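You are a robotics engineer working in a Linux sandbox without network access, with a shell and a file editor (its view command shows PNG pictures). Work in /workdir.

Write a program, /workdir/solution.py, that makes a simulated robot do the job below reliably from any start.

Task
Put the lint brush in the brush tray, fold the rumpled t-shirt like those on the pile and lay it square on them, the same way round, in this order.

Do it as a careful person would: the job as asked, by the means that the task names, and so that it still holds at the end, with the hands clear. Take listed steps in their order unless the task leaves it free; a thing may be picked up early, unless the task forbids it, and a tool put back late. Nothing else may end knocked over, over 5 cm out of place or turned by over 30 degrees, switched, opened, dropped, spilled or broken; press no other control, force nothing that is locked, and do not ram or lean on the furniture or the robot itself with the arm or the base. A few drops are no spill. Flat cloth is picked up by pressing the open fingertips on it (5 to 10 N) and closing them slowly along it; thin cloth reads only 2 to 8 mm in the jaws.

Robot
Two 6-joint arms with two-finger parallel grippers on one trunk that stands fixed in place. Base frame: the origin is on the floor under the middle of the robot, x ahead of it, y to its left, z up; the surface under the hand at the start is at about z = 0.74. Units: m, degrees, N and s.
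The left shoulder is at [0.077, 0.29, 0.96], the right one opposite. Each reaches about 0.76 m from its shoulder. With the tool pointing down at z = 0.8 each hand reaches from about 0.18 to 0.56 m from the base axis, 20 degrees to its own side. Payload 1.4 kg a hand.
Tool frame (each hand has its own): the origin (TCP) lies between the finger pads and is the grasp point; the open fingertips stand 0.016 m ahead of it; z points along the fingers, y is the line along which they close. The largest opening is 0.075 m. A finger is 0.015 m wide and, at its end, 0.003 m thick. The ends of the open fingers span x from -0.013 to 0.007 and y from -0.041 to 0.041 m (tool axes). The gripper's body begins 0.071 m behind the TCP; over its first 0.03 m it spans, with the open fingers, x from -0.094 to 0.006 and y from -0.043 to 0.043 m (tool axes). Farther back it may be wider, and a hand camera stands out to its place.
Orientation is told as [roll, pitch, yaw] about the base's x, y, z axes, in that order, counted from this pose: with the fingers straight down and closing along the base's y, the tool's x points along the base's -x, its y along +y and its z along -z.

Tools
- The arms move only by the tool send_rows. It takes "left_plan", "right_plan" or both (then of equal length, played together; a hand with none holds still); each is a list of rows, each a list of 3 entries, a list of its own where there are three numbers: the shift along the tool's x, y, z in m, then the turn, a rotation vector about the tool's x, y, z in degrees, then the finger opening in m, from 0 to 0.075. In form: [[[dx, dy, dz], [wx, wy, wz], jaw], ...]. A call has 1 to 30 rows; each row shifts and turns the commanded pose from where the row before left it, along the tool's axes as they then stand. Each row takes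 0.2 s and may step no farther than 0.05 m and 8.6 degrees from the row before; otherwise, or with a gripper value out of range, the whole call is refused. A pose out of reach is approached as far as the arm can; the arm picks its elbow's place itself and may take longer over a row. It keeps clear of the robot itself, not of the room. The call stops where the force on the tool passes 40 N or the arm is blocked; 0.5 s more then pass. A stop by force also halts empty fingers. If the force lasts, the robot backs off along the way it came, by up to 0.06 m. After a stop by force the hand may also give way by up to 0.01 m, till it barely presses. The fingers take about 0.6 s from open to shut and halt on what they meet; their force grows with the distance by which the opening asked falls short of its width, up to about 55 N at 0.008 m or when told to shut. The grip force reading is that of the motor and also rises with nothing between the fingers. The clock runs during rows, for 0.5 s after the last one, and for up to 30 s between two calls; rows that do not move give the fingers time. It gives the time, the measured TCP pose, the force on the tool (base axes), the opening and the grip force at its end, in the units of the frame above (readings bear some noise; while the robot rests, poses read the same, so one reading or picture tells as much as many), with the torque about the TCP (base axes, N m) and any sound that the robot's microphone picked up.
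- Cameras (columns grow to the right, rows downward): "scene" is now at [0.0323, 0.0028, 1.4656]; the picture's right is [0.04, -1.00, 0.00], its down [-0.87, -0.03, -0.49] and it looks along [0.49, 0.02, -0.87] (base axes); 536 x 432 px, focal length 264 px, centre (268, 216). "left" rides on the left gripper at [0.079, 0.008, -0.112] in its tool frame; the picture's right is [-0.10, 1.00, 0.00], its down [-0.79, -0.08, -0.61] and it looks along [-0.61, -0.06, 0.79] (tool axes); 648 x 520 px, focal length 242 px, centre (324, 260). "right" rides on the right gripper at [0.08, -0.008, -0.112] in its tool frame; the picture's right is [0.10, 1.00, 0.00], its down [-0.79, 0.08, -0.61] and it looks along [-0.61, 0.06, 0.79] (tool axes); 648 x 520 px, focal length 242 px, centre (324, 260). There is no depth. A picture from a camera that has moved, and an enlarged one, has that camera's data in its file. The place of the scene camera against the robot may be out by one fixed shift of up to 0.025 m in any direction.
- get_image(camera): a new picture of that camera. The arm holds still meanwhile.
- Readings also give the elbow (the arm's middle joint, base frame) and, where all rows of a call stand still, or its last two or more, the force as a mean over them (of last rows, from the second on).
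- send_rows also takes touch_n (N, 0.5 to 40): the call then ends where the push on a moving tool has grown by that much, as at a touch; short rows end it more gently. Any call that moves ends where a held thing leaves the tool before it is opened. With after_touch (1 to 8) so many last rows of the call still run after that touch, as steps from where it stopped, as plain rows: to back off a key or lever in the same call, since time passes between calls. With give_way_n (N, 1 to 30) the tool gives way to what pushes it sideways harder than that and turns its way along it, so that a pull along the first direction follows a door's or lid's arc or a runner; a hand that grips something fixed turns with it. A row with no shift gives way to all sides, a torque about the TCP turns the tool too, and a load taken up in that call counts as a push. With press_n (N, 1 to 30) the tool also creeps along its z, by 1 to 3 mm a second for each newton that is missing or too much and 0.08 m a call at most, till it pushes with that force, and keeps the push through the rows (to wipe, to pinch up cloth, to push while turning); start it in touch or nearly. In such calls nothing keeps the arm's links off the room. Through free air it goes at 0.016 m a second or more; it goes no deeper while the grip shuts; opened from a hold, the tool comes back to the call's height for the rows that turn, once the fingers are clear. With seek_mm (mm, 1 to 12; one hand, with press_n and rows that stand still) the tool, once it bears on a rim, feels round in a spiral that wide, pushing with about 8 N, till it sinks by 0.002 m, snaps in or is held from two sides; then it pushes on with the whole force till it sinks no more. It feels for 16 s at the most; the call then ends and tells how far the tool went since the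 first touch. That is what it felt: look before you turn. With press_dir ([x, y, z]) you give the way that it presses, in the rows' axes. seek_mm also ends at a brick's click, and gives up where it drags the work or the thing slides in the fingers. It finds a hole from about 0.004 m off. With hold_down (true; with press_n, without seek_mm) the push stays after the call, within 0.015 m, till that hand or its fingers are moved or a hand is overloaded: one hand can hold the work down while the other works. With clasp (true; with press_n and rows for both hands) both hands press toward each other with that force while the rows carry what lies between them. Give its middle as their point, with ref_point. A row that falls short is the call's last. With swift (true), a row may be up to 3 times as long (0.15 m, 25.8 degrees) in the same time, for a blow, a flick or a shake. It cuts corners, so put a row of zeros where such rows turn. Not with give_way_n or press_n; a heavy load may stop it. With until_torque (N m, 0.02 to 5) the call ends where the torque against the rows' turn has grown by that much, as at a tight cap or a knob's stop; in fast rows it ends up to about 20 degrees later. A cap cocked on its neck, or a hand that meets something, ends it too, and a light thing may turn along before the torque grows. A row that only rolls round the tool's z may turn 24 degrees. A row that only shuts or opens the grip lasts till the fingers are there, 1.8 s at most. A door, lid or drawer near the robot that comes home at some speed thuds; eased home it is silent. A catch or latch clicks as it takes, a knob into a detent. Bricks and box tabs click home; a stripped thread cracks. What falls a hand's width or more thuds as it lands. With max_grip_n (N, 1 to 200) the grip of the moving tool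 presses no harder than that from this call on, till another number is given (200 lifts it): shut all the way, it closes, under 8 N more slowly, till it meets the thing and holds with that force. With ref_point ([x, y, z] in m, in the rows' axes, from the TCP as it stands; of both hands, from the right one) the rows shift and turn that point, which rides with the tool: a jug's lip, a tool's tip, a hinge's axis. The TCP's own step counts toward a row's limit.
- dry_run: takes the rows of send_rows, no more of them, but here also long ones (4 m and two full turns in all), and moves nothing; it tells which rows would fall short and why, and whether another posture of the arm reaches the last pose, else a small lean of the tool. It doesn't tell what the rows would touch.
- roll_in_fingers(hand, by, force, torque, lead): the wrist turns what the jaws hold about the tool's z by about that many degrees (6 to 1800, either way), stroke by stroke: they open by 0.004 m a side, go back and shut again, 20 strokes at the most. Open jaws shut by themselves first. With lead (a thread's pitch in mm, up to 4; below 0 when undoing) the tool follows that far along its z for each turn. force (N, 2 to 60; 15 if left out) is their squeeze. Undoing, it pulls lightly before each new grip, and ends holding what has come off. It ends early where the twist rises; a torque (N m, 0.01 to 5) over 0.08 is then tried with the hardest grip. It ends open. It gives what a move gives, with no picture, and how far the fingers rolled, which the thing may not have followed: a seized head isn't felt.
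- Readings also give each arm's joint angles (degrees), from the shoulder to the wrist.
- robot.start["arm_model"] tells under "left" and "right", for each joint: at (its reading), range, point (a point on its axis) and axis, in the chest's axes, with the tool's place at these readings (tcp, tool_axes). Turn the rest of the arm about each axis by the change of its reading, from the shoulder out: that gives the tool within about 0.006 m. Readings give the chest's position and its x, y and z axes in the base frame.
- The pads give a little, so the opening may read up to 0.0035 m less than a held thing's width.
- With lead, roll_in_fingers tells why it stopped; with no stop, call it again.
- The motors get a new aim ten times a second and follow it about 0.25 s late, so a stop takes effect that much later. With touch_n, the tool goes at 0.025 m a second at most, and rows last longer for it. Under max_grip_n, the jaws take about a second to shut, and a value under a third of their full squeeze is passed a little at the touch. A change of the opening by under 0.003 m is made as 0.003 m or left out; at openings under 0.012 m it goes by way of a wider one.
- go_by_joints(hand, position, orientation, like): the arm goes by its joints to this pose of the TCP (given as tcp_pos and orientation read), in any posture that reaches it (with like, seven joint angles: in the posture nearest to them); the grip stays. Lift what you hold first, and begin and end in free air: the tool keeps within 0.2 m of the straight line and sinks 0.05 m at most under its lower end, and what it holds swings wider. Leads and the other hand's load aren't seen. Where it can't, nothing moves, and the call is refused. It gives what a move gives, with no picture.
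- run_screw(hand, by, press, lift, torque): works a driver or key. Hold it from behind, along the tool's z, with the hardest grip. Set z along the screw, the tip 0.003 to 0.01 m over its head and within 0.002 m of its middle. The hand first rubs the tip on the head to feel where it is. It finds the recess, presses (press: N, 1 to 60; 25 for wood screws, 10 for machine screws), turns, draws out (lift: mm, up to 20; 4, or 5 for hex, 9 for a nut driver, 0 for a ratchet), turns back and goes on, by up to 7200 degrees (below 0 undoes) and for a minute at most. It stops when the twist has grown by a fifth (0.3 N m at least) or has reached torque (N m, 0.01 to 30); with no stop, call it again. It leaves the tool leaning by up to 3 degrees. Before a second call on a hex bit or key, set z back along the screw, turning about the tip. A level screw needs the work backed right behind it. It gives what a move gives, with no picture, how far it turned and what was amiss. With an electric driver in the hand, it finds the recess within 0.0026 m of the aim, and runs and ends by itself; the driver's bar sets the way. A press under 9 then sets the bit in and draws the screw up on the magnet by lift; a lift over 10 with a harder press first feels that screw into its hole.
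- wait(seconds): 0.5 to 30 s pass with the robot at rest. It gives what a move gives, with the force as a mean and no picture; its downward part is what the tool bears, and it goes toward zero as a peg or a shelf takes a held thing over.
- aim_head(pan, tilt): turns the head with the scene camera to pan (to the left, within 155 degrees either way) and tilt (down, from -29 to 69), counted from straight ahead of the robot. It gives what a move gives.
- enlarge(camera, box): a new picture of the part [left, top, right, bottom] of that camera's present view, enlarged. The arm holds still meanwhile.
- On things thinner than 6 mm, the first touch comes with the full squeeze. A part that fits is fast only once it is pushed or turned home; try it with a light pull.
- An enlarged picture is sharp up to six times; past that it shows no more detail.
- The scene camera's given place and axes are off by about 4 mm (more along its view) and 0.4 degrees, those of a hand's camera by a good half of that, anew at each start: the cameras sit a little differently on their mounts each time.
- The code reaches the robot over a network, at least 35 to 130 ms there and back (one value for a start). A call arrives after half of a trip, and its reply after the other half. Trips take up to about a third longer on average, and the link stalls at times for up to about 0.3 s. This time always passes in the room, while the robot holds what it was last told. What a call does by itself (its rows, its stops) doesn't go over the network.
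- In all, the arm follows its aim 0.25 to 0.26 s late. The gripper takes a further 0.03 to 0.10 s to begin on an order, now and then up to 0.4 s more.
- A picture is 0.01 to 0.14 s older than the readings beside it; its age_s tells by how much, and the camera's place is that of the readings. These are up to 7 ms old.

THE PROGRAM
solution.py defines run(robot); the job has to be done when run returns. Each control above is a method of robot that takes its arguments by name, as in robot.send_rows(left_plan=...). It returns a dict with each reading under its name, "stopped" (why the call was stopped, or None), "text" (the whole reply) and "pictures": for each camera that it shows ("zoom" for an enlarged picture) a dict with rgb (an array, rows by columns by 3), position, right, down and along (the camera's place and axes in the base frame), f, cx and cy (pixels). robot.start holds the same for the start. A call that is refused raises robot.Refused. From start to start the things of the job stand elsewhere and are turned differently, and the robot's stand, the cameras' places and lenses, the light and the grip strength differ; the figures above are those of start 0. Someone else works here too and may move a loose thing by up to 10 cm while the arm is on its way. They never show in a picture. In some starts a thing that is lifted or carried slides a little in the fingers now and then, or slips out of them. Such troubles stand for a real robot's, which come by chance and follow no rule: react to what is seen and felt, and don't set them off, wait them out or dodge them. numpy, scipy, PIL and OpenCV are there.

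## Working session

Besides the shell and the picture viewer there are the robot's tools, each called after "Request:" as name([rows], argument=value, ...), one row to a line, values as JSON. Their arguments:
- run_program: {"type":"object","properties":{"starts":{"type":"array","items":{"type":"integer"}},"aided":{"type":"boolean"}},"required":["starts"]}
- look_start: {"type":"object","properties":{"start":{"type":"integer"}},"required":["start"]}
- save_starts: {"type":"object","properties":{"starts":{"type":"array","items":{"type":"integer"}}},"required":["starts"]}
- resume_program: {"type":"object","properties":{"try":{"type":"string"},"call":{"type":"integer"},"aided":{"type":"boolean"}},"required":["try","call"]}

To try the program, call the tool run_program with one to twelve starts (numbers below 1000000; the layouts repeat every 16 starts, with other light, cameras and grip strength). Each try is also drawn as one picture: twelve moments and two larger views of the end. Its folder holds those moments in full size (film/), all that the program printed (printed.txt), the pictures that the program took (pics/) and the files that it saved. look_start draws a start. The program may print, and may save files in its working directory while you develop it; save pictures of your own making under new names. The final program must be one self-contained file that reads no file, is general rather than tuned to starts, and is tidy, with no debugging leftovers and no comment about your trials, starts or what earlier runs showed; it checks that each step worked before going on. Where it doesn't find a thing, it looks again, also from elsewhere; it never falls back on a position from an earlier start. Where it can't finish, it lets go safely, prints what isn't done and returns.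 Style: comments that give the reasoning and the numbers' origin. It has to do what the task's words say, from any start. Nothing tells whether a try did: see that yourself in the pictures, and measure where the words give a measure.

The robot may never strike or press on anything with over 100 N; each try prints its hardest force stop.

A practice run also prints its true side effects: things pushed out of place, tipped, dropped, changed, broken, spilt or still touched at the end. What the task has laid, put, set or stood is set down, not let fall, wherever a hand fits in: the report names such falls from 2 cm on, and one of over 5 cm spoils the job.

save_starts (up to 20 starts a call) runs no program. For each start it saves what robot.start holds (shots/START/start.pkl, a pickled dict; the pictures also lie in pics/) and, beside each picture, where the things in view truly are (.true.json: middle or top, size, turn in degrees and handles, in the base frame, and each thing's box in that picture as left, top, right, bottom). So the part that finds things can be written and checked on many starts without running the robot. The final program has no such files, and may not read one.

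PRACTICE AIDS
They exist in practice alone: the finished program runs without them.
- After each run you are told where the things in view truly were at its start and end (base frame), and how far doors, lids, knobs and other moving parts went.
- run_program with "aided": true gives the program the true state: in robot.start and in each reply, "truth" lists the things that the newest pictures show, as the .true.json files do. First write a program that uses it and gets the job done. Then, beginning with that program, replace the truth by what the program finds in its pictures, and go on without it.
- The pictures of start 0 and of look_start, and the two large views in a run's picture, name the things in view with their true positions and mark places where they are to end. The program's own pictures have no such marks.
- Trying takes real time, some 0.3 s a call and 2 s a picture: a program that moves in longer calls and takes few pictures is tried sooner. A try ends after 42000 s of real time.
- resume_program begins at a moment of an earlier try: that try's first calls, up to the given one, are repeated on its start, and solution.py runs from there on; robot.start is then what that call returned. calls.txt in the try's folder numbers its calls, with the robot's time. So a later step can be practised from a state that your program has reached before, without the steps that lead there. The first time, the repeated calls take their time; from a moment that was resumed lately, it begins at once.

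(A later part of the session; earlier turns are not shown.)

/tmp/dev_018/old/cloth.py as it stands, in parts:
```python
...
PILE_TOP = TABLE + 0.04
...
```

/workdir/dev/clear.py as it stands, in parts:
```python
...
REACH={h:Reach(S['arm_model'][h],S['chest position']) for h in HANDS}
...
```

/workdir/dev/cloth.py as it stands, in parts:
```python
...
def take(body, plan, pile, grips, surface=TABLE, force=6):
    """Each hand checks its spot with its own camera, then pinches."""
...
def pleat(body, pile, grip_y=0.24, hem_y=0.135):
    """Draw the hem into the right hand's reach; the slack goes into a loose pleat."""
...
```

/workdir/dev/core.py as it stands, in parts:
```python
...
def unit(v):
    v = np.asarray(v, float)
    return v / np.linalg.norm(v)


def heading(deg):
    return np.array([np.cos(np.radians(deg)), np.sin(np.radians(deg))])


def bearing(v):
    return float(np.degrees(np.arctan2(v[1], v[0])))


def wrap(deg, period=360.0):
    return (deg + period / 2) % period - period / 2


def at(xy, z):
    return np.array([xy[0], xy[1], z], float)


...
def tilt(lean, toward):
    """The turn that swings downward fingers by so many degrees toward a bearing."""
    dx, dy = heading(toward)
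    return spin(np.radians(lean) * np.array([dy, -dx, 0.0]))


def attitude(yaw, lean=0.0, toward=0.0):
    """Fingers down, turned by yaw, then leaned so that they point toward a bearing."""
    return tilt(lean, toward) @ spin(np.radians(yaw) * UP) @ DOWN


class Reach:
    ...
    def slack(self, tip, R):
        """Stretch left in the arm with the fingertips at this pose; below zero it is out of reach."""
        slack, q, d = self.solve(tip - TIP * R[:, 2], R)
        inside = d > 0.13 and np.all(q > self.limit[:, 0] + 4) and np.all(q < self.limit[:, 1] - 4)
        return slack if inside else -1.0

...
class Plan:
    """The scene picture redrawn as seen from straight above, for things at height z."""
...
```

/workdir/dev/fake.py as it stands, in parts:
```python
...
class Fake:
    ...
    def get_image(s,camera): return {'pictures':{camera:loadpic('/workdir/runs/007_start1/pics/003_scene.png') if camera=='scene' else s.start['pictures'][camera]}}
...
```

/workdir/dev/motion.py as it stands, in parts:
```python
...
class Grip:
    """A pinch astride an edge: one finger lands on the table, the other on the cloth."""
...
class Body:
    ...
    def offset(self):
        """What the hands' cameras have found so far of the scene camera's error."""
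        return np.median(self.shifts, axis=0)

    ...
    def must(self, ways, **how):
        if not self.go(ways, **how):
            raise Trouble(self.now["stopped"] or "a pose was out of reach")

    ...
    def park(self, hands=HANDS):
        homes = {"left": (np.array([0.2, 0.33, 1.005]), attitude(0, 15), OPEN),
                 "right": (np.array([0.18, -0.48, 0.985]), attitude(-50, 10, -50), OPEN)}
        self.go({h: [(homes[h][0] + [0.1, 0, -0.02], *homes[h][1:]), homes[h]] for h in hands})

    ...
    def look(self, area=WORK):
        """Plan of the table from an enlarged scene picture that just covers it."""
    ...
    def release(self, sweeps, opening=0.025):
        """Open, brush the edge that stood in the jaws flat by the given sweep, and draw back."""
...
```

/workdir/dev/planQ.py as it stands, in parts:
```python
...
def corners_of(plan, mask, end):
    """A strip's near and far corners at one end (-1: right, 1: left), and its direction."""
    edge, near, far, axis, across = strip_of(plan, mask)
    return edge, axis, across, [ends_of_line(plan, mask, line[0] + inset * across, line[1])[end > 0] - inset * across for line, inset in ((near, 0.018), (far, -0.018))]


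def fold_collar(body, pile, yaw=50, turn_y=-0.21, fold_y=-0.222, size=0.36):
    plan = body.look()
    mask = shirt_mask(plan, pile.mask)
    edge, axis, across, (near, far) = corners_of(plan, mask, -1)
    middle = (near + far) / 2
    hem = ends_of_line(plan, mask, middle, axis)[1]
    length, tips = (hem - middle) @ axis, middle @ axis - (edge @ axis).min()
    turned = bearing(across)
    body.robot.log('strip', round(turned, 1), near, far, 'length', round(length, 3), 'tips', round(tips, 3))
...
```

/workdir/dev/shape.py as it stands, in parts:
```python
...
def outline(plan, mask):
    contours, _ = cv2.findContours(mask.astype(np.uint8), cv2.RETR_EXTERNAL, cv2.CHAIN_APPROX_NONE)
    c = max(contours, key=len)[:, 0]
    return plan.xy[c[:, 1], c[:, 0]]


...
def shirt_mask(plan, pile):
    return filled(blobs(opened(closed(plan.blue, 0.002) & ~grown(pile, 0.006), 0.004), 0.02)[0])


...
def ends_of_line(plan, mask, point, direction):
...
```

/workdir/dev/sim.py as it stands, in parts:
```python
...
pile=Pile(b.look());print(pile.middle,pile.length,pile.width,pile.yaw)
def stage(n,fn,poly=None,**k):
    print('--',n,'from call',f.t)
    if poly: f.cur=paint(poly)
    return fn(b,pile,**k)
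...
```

View /workdir/view/a.png

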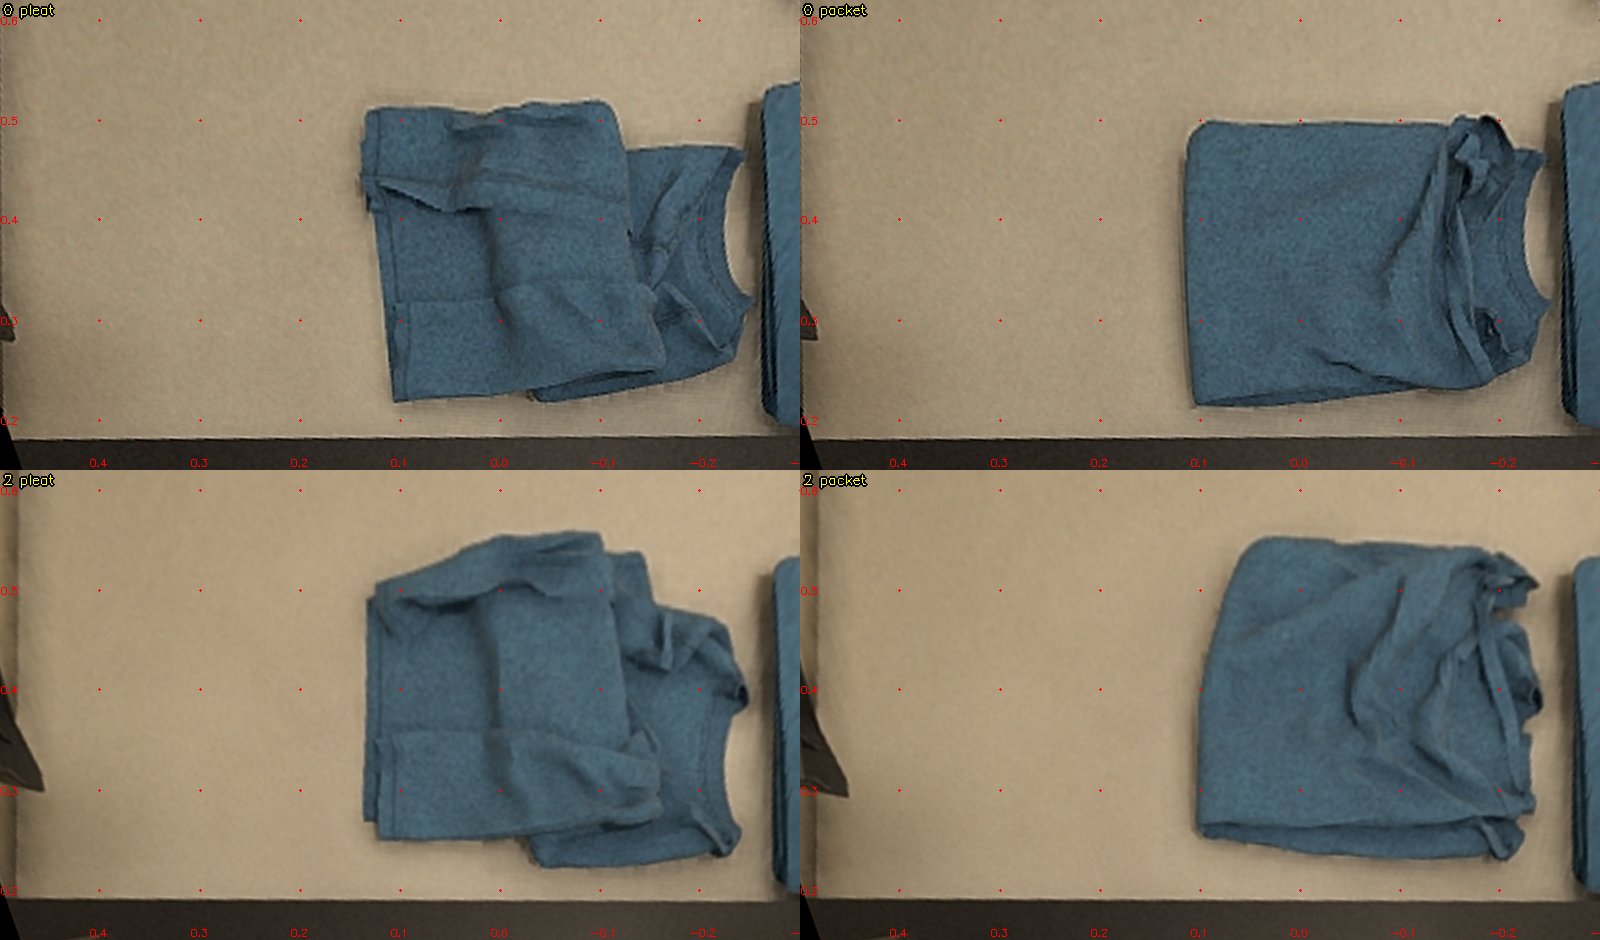

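```bash
cd /workdir; python3 - <<'E'
s=open('dev/planQ.py').read()
far=s[:s.index("def fold_collar")]
open('dev/planP.py','w').write(far+'''def pleat(body, pile, grip_y=0.24, hem_y=0.11):
    """Draw the hem into the right hand's reach; the slack goes into a loose pleat."""
    plan = body.look()
    mask = shirt_mask(plan, pile.mask)
    edge, axis, across, shoulders = corners_of(plan, mask, -1)
    middle = np.mean(shoulders, axis=0)
    hem = ends_of_line(plan, mask, middle, axis)[1]
    body.robot.log('strip', round(bearing(axis), 1), shoulders, hem, [round(np.ptp(np.array(ends_of_line(plan, mask, middle + s * axis, across)) @ across), 3) for s in np.arange(0.02, 0.66, 0.07)])
    sides = [ends_of_line(plan, mask, middle + (y - middle[1]) * axis, across) for y in (grip_y, grip_y - 0.07)]
    grips = {"left": Grip(sides[0][1], -across, bearing(across) - 90, 0.009, 0.046, dip=5), "right": Grip(sides[1][0], across, bearing(across) + 90, 0.009, 0.046, dip=5, lean=26)}
    spots = take(body, plan, pile, grips)
    draws = {"left": hem[1] - hem_y + 0.012, "right": hem[1] - hem_y - 0.008}
    turns = {h: body.aim[h][1] for h in HANDS}
    body.must({h: [(at(spots[h] - part * draws[h] * axis, z), turns[h], None) for part, z in ((0.15, 0.815), (0.4, 0.84), (0.75, 0.83), (1, 0.79), (1, 0.775))] for h in HANDS}, step=0.03)
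    body.release({"left": 0.012 * across, "right": -0.012 * across})
    body.park()
    return middle, axis, (hem - middle) @ axis


class Pair:
    """Both hands on opposite side edges of the cloth, a fixed span apart."""

    def __init__(self, body, span):
        self.body, self.span = body, span

    def move(self, stops, step, **how):
        """stops: middle, height, bearing from the left hand to the right one, and the two attitudes."""
        ways = {h: [(at(xy + side * self.span / 2 * heading(turn), z), attitudes[k], None) for xy, z, turn, *attitudes in stops]
                for k, (h, side) in enumerate((("left", -1), ("right", 1)))}
        self.body.must(ways, step=step, **how)


def fold_hem(body, pile, strip, short=0.004, pull=0.05):
    shoulders, axis, length = strip
    across = np.array([axis[1], -axis[0]])
    turned = bearing(across)
    plan = body.look()
    mask = shirt_mask(plan, pile.mask)
    edge = outline(plan, mask)
    near, far = (edge[np.argmax(edge @ (axis + sign * 0.7 * across))] for sign in (-1, 1))
    along = unit(far - near)
    inward = np.array([along[1], -along[0]])
    body.robot.log('hem', near, far)
    grips = {"left": Grip(near + 0.008 * inward, heading(bearing(along) - 30), min(bearing(along) + 60, 60), 0.014, 0.05, dip=3),
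             "right": Grip(far + 0.008 * inward, heading(bearing(along) + 205), max(bearing(along) - 65, -68), 0.014, 0.05, dip=4, lean=16)}
    spots = take(body, plan, pile, grips)
    pair = Pair(body, np.linalg.norm(grips["right"].xy - grips["left"].xy) - 0.004)
    base = shoulders + body.offset()
    half = (length - short) / 2
    fold, land = short + half, short + 0.016

    def go(stops, step):
        pair.move([(base + up * axis, z, turned, tilt(left[1], -90) @ attitude(left[0]), tilt(right[1], 90) @ attitude(right[0])) for up, z, left, right in stops], step)

    go([(fold + 0.005, 0.87, (55, 10), (-62, 25)), (fold + 0.035, 1.0, (45, 20), (-55, 30)), (fold + 0.04, TABLE + half + pull, (35, 30), (-40, 35))], 0.035)
    body.look()
    go([(fold + 0.005, TABLE + half - 0.02, (20, 45), (-20, 30)), (fold - 0.45 * half, TABLE + 0.025 + 0.55 * half, (-45, 50), (45, 25)),
        (land + 0.05, TABLE + 0.085, (-65, 42), (65, 15)), (land + 0.005, TABLE + 0.045, (-65, 40), (65, 10)), (land, TABLE + 0.022, (-65, 40), (65, 10))], [0.03, 0.035, 0.03, 0.02, 0.015])
    body.release({"left": 0.014 * heading(turned + 205), "right": 0.014 * heading(turned - 25)})
    body.park()


def stack(body, pile, strip, below=0.024):
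    shoulders = strip[0]
    plan = body.look()
    plan = Plan(plan.pic, TABLE + 0.01, plan.area)
    mask = shirt_mask(plan, pile.mask)
    edge, axis, across, (near, far) = corners_of(plan, mask, -1)
    level = max(shoulders[1] + below, pile.edge[:, 1].max() + 0.042)
    sides = ends_of_line(plan, mask, shoulders + (level - shoulders[1]) * axis, across)
    turned = bearing(across)
    body.robot.log('packet', round(turned, 1), near, far, 'size', np.ptp(edge @ axis).round(3), np.ptp(edge @ across).round(3), sides)
    grips = {"left": Grip(sides[0], heading(turned + 10), turned - 80, 0.013, 0.054, dip=9), "right": Grip(sides[1], heading(turned + 155), turned + 65, 0.013, 0.054, dip=12)}
    spots = take(body, plan, pile, {"left": grips["left"]}, force=8)
    body.must({"left": (None, tilt(48, -105) @ attitude(-60), None)})
    spots.update(take(body, plan, pile, {"right": grips["right"]}, force=8))
    body.robot.log('spots', spots, body.touch)
    pair = Pair(body, (spots["right"] - spots["left"]) @ across + 0.004)
    mid = (spots["left"] + spots["right"]) / 2
    held = (grips["left"].xy + grips["right"].xy) / 2
    hang, over = (edge @ axis).max() - held @ axis, held @ axis - (edge @ axis).min()
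    ahead = heading(wrap(pile.yaw, 180))
    left = np.array([-ahead[1], ahead[0]])
    last = bearing(ahead) - 90
    end = pile.middle + body.offset() + (hang - over) / 2 * ahead
    start = end - (hang - 0.016) * ahead
    reach = 0.02 * left
    high = PILE_TOP + hang + 0.035
    body.robot.log('carry', pair.span, round(hang, 3), round(over, 3), start, end)

    def go(stops, step, **how):
        pair.move([(xy, z, turn, tilt(l[2], 0) @ tilt(l[1], -90) @ attitude(l[0]), tilt(r[2], 0) @ tilt(r[1], 90) @ attitude(r[0])) for xy, z, turn, l, r in stops], step, **how)

    go([(mid + 0.025 * axis, 0.85, turned, (-55, 50, 0), (55, 20, 0)), (mid + 0.09 * axis, 0.93, turned, (-35, 50, 0), (35, 25, 0))], 0.03)
    body.look()
    go([(mid + 0.16 * axis, 1.05, turned, (0, 55, 0), (0, 25, 0)), (mid + 0.12 * axis, high, turned - 10, (10, 55, 0), (-35, 25, 0))], 0.03)
    body.robot.get_image(camera="scene")
    go([(np.array([0.34, -0.26]), high, -50, (0, 60, 0), (-85, 15, 20)), (end * [0, 1] + [0.28, 0], high, last, (-20, 70, 0), (-125, -10, 20)), (start, high, last, (-20, 75, 0), (-130, -20, 0))], 0.03, rest=2)
    body.robot.get_image(camera="scene")
    body.robot.get_image(camera="right")
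    go([(start, high - 0.035, last, (-20, 75, 0), (-130, -20, 0)), (start + 0.05 * ahead, high - 0.075, last, (-20, 72, 15), (-130, -5, 20)),
        (end - 0.06 * ahead + 0.7 * reach, PILE_TOP + 0.1, last, (-25, 55, 35), (-135, 10, 30)),
        (end - 0.01 * ahead + reach, PILE_TOP + 0.055, last, (-25, 52, 32), (-135, 15, 20)), (end + reach, PILE_TOP + 0.025, last, (-25, 52, 32), (-135, 15, 15))], 0.025)
    body.robot.get_image(camera="scene")
    body.release({"left": 0.018 * left}, opening=0.03)
    body.go({"left": (np.array([0.35, -0.08, 0.93]), attitude(-30), None)})
    body.look()
    body.must({"right": (body.aim["right"][0] - at(reach, 0), None, None)}, step=0.012)
    body.release({"right": -0.02 * left}, opening=0.03)
    body.go({"right": (np.array([0.35, -0.52, 0.96]), attitude(-80), None)})
    body.park()
''')
E
cat > /tmp/simP.py <<'E'
import sys;sys.path.insert(0,'/workdir/dev')
from sim import *
import planP
STRIP=[(.215,.435),(.5,.435),(.5,-.22),(.44,-.245),(.43,-.23),(.36,-.22),(.29,-.23),(.278,-.245),(.22,-.22)]
PLEAT=[(.22,.115),(.5,.105)]+STRIP[2:]
PACK=[(.215,.115),(.5,.115)]+STRIP[2:]
s=stage('pleat',planP.pleat,STRIP);stage('hem',planP.fold_hem,PLEAT,strip=s);stage('stack',planP.stack,PACK,strip=s);print(f.now['clock'])
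E
python3 /tmp/simP.py;grep -v "^#\|^   " /tmp/f_start0/log.txt
```

```text
[ 0.36881494 -0.389617  ] 0.3566902160644531 0.2831850891113281 0.8615261912345886
-- pleat from call 1
CLOSE call 7 0.01 right platform 3 [[0.51, -0.09, 0.79], [0.22, -0.15, 0.79]]
-- hem from call 9
CLOSE call 10 0.005 right rail2-table 1 [[0.24, 0.1, 0.78], [0.51, 0.06, 0.77]]
CLOSE call 11 -0.019 right rail2-table 1 [[0.24, 0.1, 0.76], [0.51, 0.06, 0.75]]
CLOSE call 12 -0.021 right rail2-table 9 [[0.24, 0.1, 0.75], [0.51, 0.06, 0.75]]
CLOSE call 13 0.014 right rail2-table 0 [[0.24, 0.1, 0.79], [0.51, 0.06, 0.78]]
-- stack from call 18
CLOSE call 26 0.012 Lrail-Rupper 1 [[0.24, -0.19, 0.82], [0.51, -0.2, 0.76]]
CLOSE call 27 0.011 Lrail-Rupper 0 [[0.24, -0.19, 0.82], [0.51, -0.2, 0.76]]
100.0
strip 90.3 [array([ 0.2300909 , -0.22884357]), array([ 0.51219918, -0.22831144])] [0.36821364 0.43441601] [np.float64(0.281), np.float64(0.281), np.float64(0.281), np.float64(0.281), np.float64(0.283), np.float64(0.285), np.float64(0.285), np.float64(0.285), np.float64(0.285), np.float64(0.287)]
sight left [0.501 0.241] [0. 0.] 0
sight right [0.236 0.169] [0. 0.] 0
hem [0.232 0.116] [0.51  0.104]
sight left [0.243 0.1  ] [0. 0.] 0
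sight right [0.497 0.091] [0. 0.] 0
packet 0.6 [ 0.22949006 -0.22867089] [ 0.50825987 -0.22636609] size 0.36 0.285 (array([ 0.22989551, -0.20594693]), array([ 0.51087951, -0.20294843]))
sight left [ 0.243 -0.204] [0. 0.] 0
sight right [ 0.499 -0.198] [0. 0.] 0
spots {'left': array([ 0.24267319, -0.20355302]), 'right': array([ 0.49903956, -0.19758043])} {'left': array([ 0.23782986, -0.19830734,  0.7402264 ]), 'right': array([ 0.50341268, -0.20051865,  0.74160917])}
carry 0.2604154979793651 0.317 0.043 [ 0.2048544  -0.39208258] [ 0.50623183 -0.38755058]
```

```bash
cd /workdir; cat > /tmp/r5.py <<'E'
import sys;sys.path.insert(0,'/workdir/dev')
from clear import *
R_=REACH['right']
for xy in [(.495,.09),(.495,.06),(.495,.03),(.48,.06)]:
  for yaw in (-60,-70,-78):
    out=[]
    for dip in (-8,-4,0,4):
        ok=[l for l in range(0,61,2) if R_.slack(at(xy,.74),tilt(dip,yaw-90)@attitude(yaw,l,yaw+180))>.008 and R_.slack(at(xy,.79),tilt(dip,yaw-90)@attitude(yaw,l,yaw+180))>.014]
        out.append(ok[0] if ok else None)
    print(xy,yaw,out)
E
python3 /tmp/r5.py
```

```text
(0.495, 0.09) -60 [None, None, None, None]
(0.495, 0.09) -70 [18, None, None, None]
(0.495, 0.09) -78 [12, 18, 30, 40]
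(0.495, 0.06) -60 [None, None, None, None]
(0.495, 0.06) -70 [2, 20, None, None]
(0.495, 0.06) -78 [2, 8, 20, 32]
(0.495, 0.03) -60 [0, None, None, None]
(0.495, 0.03) -70 [0, 4, 28, None]
(0.495, 0.03) -78 [0, 0, 10, 22]
(0.48, 0.06) -60 [0, None, None, None]
(0.48, 0.06) -70 [0, 6, 24, None]
(0.48, 0.06) -78 [6, 4, 12, 20]
```

```bash
cd /workdir && ls dev && wc -l dev/*.py && cat solution.py && cat dev/planP.py
```

```text
__pycache__
base.py
brush.py
clear.py
cloth.py
core.py
dbg.py
fake.py
kin.py
lays.py
m.py
mont.py
motion.py
old
planD.py
planP.py
planQ.py
probe2.pkl
probe_data.pkl
shape.py
sights.py
sim.py
sp.py
st.py
stage.py
t1.py
top.py
v.py
zs.py
   79 dev/base.py
  155 dev/brush.py
   27 dev/clear.py
  267 dev/cloth.py
  249 dev/core.py
   34 dev/dbg.py
   34 dev/fake.py
   46 dev/kin.py
   11 dev/lays.py
    5 dev/m.py
   17 dev/mont.py
  203 dev/motion.py
   81 dev/planD.py
  156 dev/planP.py
  149 dev/planQ.py
  130 dev/shape.py
   38 dev/sights.py
   33 dev/sim.py
   14 dev/sp.py
   18 dev/st.py
   16 dev/stage.py
   18 dev/t1.py
   23 dev/top.py
   10 dev/v.py
    6 dev/zs.py
 1819 total
import sys;sys.path.insert(0,'/workdir/dev')
from planQ import *
import dbg,traceback
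def run(robot):
    robot=dbg.Spy(robot);b=Body(robot);dbg.restore(b,'/workdir/runs/031_start0/state_flat.pkl');pile=b.pile
    try:
        fold_far(b,pile);dbg.state(b,'strip')
        fold_collar(b,pile);dbg.state(b,'packet')
        stack(b,pile);dbg.state(b,'done')
    except Exception as e: print(repr(e),traceback.format_exc().split('\n')[-6:-3]);b.give_up_hold()
    b.look();b.look((.16,.62,-.6,-.2))
from cloth import *


def fold_far(body, pile, grip_out=0.165, short=0.03, extra=0.0, end_lean=38, rise=0.7):
    plan = body.look()
    mask = shirt_mask(plan, pile.mask)
    edge = outline(plan, mask)
    low, high = np.percentile(edge[:, 1], [1, 99])
    point, axis = side_line(plan, mask, np.linspace(low + 0.06, high - 0.05, 25), 0)
    across = np.array([axis[1], -axis[0]])
    collar = find_collar(edge, -axis)
    width = WIDTH if collar is None else np.clip(WIDTH / 2 + ((collar[0] + collar[1]) / 2 - point) @ across, 0.28, 0.294)
    corner = edge[np.argmax(edge @ (across + axis))]
    top = walk(edge, int(np.argmax(edge @ (across - 0.5 * axis))), int(np.argmax(edge @ -axis)))
    top = top[np.linalg.norm(top - top[0], axis=1) > 0.025]
    sleeve = top[np.argmin(np.abs((top - point) @ across - width - grip_out))]
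    body.robot.log('far', point.round(3), round(bearing(axis), 1), 'collar', collar and [round((c - point) @ across, 3) for c in collar[:2]], width, 'corner', corner, sleeve)
    grips = {"left": Grip(corner - 0.008 * across, heading(bearing(-axis) - 18), bearing(across) - 18, 0.008, 0.045),
             "right": Grip(sleeve, heading(bearing(axis) + 30), bearing(across) + 30, 0.008, 0.044)}
    spots = take(body, plan, pile, grips)
    beyond = {h: (g.xy - point) @ across - width - {"left": 0.0, "right": 0.027}[h] for h, g in grips.items()}

    def place(h, part, z, more=0.0):
        """part: 1 at the grip, 0 over the fold, -1 at the mirrored grip."""
        lean = np.interp(part, [-1, 1], [end_lean, 20])
        yaw = grips[h].yaw * np.clip(part, -0.4, 1)
        return at(spots[h] + ((part - 1) * beyond[h] - more) * across, TABLE + z), tilt(lean, 0) @ attitude(yaw), None

    body.must({h: [place(h, 0.55, 0.02 + 0.6 * rise * b), place(h, 0, 0.015 + rise * b), place(h, -0.5, 0.02 + 0.5 * rise * b), place(h, -1, 0.04, -short)] for h, b in beyond.items()}, step=0.025)
    now = body.look()
    fold, direction = side_line(now, shirt_mask(now, pile.mask), np.linspace(0.0, 0.26, 20), 1)
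    wide = {h: (fold + direction * ((g.xy - fold) @ axis) - point) @ across - width for h, g in grips.items()}
    body.robot.log('held', {h: round(w, 4) for h, w in wide.items()})
    more = {h: np.clip(2 * (w - {"left": 0.0, "right": 0.012}[h]), 0.0, 0.06) - short + extra for h, w in wide.items()}
    body.must({h: [place(h, -1, 0.03, more[h] - 0.004), place(h, -1, 0.012, more[h])] for h in HANDS}, step=0.015)
    body.release({h: -0.015 * across for h in HANDS})
    body.park()


def corners_of(plan, mask, end):
    """A strip's near and far corners at one end (-1: right, 1: left), and its direction."""
    edge, near, far, axis, across = strip_of(plan, mask)
    return edge, axis, across, [ends_of_line(plan, mask, line[0] + inset * across, line[1])[end > 0] - inset * across for line, inset in ((near, 0.018), (far, -0.018))]


def pleat(body, pile, grip_y=0.24, hem_y=0.11):
    """Draw the hem into the right hand's reach; the slack goes into a loose pleat."""
    plan = body.look()
    mask = shirt_mask(plan, pile.mask)
    edge, axis, across, shoulders = corners_of(plan, mask, -1)
    middle = np.mean(shoulders, axis=0)
    hem = ends_of_line(plan, mask, middle, axis)[1]
    body.robot.log('strip', round(bearing(axis), 1), shoulders, hem, [round(np.ptp(np.array(ends_of_line(plan, mask, middle + s * axis, across)) @ across), 3) for s in np.arange(0.02, 0.66, 0.07)])
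    sides = [ends_of_line(plan, mask, middle + (y - middle[1]) * axis, across) for y in (grip_y, grip_y - 0.07)]
    grips = {"left": Grip(sides[0][1], -across, bearing(across) - 90, 0.009, 0.046, dip=5), "right": Grip(sides[1][0], across, bearing(across) + 90, 0.009, 0.046, dip=5, lean=26)}
    spots = take(body, plan, pile, grips)
    draws = {"left": hem[1] - hem_y + 0.012, "right": hem[1] - hem_y - 0.008}
    turns = {h: body.aim[h][1] for h in HANDS}
    body.must({h: [(at(spots[h] - part * draws[h] * axis, z), turns[h], None) for part, z in ((0.15, 0.815), (0.4, 0.84), (0.75, 0.83), (1, 0.79), (1, 0.775))] for h in HANDS}, step=0.03)
    body.release({"left": 0.012 * across, "right": -0.012 * across})
    body.park()
    return middle, axis, (hem - middle) @ axis


class Pair:
    """Both hands on opposite side edges of the cloth, a fixed span apart."""

    def __init__(self, body, span):
        self.body, self.span = body, span

    def move(self, stops, step, **how):
        """stops: middle, height, bearing from the left hand to the right one, and the two attitudes."""
        ways = {h: [(at(xy + side * self.span / 2 * heading(turn), z), attitudes[k], None) for xy, z, turn, *attitudes in stops]
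                for k, (h, side) in enumerate((("left", -1), ("right", 1)))}
        self.body.must(ways, step=step, **how)


def fold_hem(body, pile, strip, short=0.004, pull=0.05):
    shoulders, axis, length = strip
    across = np.array([axis[1], -axis[0]])
    turned = bearing(across)
    plan = body.look()
    mask = shirt_mask(plan, pile.mask)
    edge = outline(plan, mask)
    near, far = (edge[np.argmax(edge @ (axis + sign * 0.7 * across))] for sign in (-1, 1))
    along = unit(far - near)
    inward = np.array([along[1], -along[0]])
    body.robot.log('hem', near, far)
    grips = {"left": Grip(near + 0.008 * inward, heading(bearing(along) - 30), min(bearing(along) + 60, 60), 0.014, 0.05, dip=3),
             "right": Grip(far + 0.008 * inward, heading(bearing(along) + 205), max(bearing(along) - 65, -68), 0.014, 0.05, dip=4, lean=16)}
    spots = take(body, plan, pile, grips)
    pair = Pair(body, np.linalg.norm(grips["right"].xy - grips["left"].xy) - 0.004)
    base = shoulders + body.offset()
    half = (length - short) / 2
    fold, land = short + half, short + 0.016

    def go(stops, step):
        pair.move([(base + up * axis, z, turned, tilt(left[1], -90) @ attitude(left[0]), tilt(right[1], 90) @ attitude(right[0])) for up, z, left, right in stops], step)

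    go([(fold + 0.005, 0.87, (55, 10), (-62, 25)), (fold + 0.035, 1.0, (45, 20), (-55, 30)), (fold + 0.04, TABLE + half + pull, (35, 30), (-40, 35))], 0.035)
    body.look()
    go([(fold + 0.005, TABLE + half - 0.02, (20, 45), (-20, 30)), (fold - 0.45 * half, TABLE + 0.025 + 0.55 * half, (-45, 50), (45, 25)),
        (land + 0.05, TABLE + 0.085, (-65, 42), (65, 15)), (land + 0.005, TABLE + 0.045, (-65, 40), (65, 10)), (land, TABLE + 0.022, (-65, 40), (65, 10))], [0.03, 0.035, 0.03, 0.02, 0.015])
    body.release({"left": 0.014 * heading(turned + 205), "right": 0.014 * heading(turned - 25)})
    body.park()


def stack(body, pile, strip, below=0.024):
    shoulders = strip[0]
    plan = body.look()
    plan = Plan(plan.pic, TABLE + 0.01, plan.area)
    mask = shirt_mask(plan, pile.mask)
    edge, axis, across, (near, far) = corners_of(plan, mask, -1)
    level = max(shoulders[1] + below, pile.edge[:, 1].max() + 0.042)
    sides = ends_of_line(plan, mask, shoulders + (level - shoulders[1]) * axis, across)
    turned = bearing(across)
    body.robot.log('packet', round(turned, 1), near, far, 'size', np.ptp(edge @ axis).round(3), np.ptp(edge @ across).round(3), sides)
    grips = {"left": Grip(sides[0], heading(turned + 10), turned - 80, 0.013, 0.054, dip=9), "right": Grip(sides[1], heading(turned + 155), turned + 65, 0.013, 0.054, dip=12)}
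    spots = take(body, plan, pile, {"left": grips["left"]}, force=8)
    body.must({"left": (None, tilt(48, -105) @ attitude(-60), None)})
    spots.update(take(body, plan, pile, {"right": grips["right"]}, force=8))
    body.robot.log('spots', spots, body.touch)
    pair = Pair(body, (spots["right"] - spots["left"]) @ across + 0.004)
    mid = (spots["left"] + spots["right"]) / 2
    held = (grips["left"].xy + grips["right"].xy) / 2
    hang, over = (edge @ axis).max() - held @ axis, held @ axis - (edge @ axis).min()
    ahead = heading(wrap(pile.yaw, 180))
    left = np.array([-ahead[1], ahead[0]])
    last = bearing(ahead) - 90
    end = pile.middle + body.offset() + (hang - over) / 2 * ahead
    start = end - (hang - 0.016) * ahead
    reach = 0.02 * left
    high = PILE_TOP + hang + 0.035
    body.robot.log('carry', pair.span, round(hang, 3), round(over, 3), start, end)

    def go(stops, step, **how):
        pair.move([(xy, z, turn, tilt(l[2], 0) @ tilt(l[1], -90) @ attitude(l[0]), tilt(r[2], 0) @ tilt(r[1], 90) @ attitude(r[0])) for xy, z, turn, l, r in stops], step, **how)

    go([(mid + 0.025 * axis, 0.85, turned, (-55, 50, 0), (55, 20, 0)), (mid + 0.09 * axis, 0.93, turned, (-35, 50, 0), (35, 25, 0))], 0.03)
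    body.look()
    go([(mid + 0.16 * axis, 1.05, turned, (0, 55, 0), (0, 25, 0)), (mid + 0.12 * axis, high, turned - 10, (10, 55, 0), (-35, 25, 0))], 0.03)
    body.robot.get_image(camera="scene")
    go([(np.array([0.34, -0.26]), high, -50, (0, 60, 0), (-85, 15, 20)), (end * [0, 1] + [0.28, 0], high, last, (-20, 70, 0), (-125, -10, 20)), (start, high, last, (-20, 75, 0), (-130, -20, 0))], 0.03, rest=2)
    body.robot.get_image(camera="scene")
    body.robot.get_image(camera="right")
    go([(start, high - 0.035, last, (-20, 75, 0), (-130, -20, 0)), (start + 0.05 * ahead, high - 0.075, last, (-20, 72, 15), (-130, -5, 20)),
        (end - 0.06 * ahead + 0.7 * reach, PILE_TOP + 0.1, last, (-25, 55, 35), (-135, 10, 30)),
        (end - 0.01 * ahead + reach, PILE_TOP + 0.055, last, (-25, 52, 32), (-135, 15, 20)), (end + reach, PILE_TOP + 0.025, last, (-25, 52, 32), (-135, 15, 15))], 0.025)
    body.robot.get_image(camera="scene")
    body.release({"left": 0.018 * left}, opening=0.03)
    body.go({"left": (np.array([0.35, -0.08, 0.93]), attitude(-30), None)})
    body.look()
    body.must({"right": (body.aim["right"][0] - at(reach, 0), None, None)}, step=0.012)
    body.release({"right": -0.02 * left}, opening=0.03)
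    body.go({"right": (np.array([0.35, -0.52, 0.96]), attitude(-80), None)})
    body.park()
```

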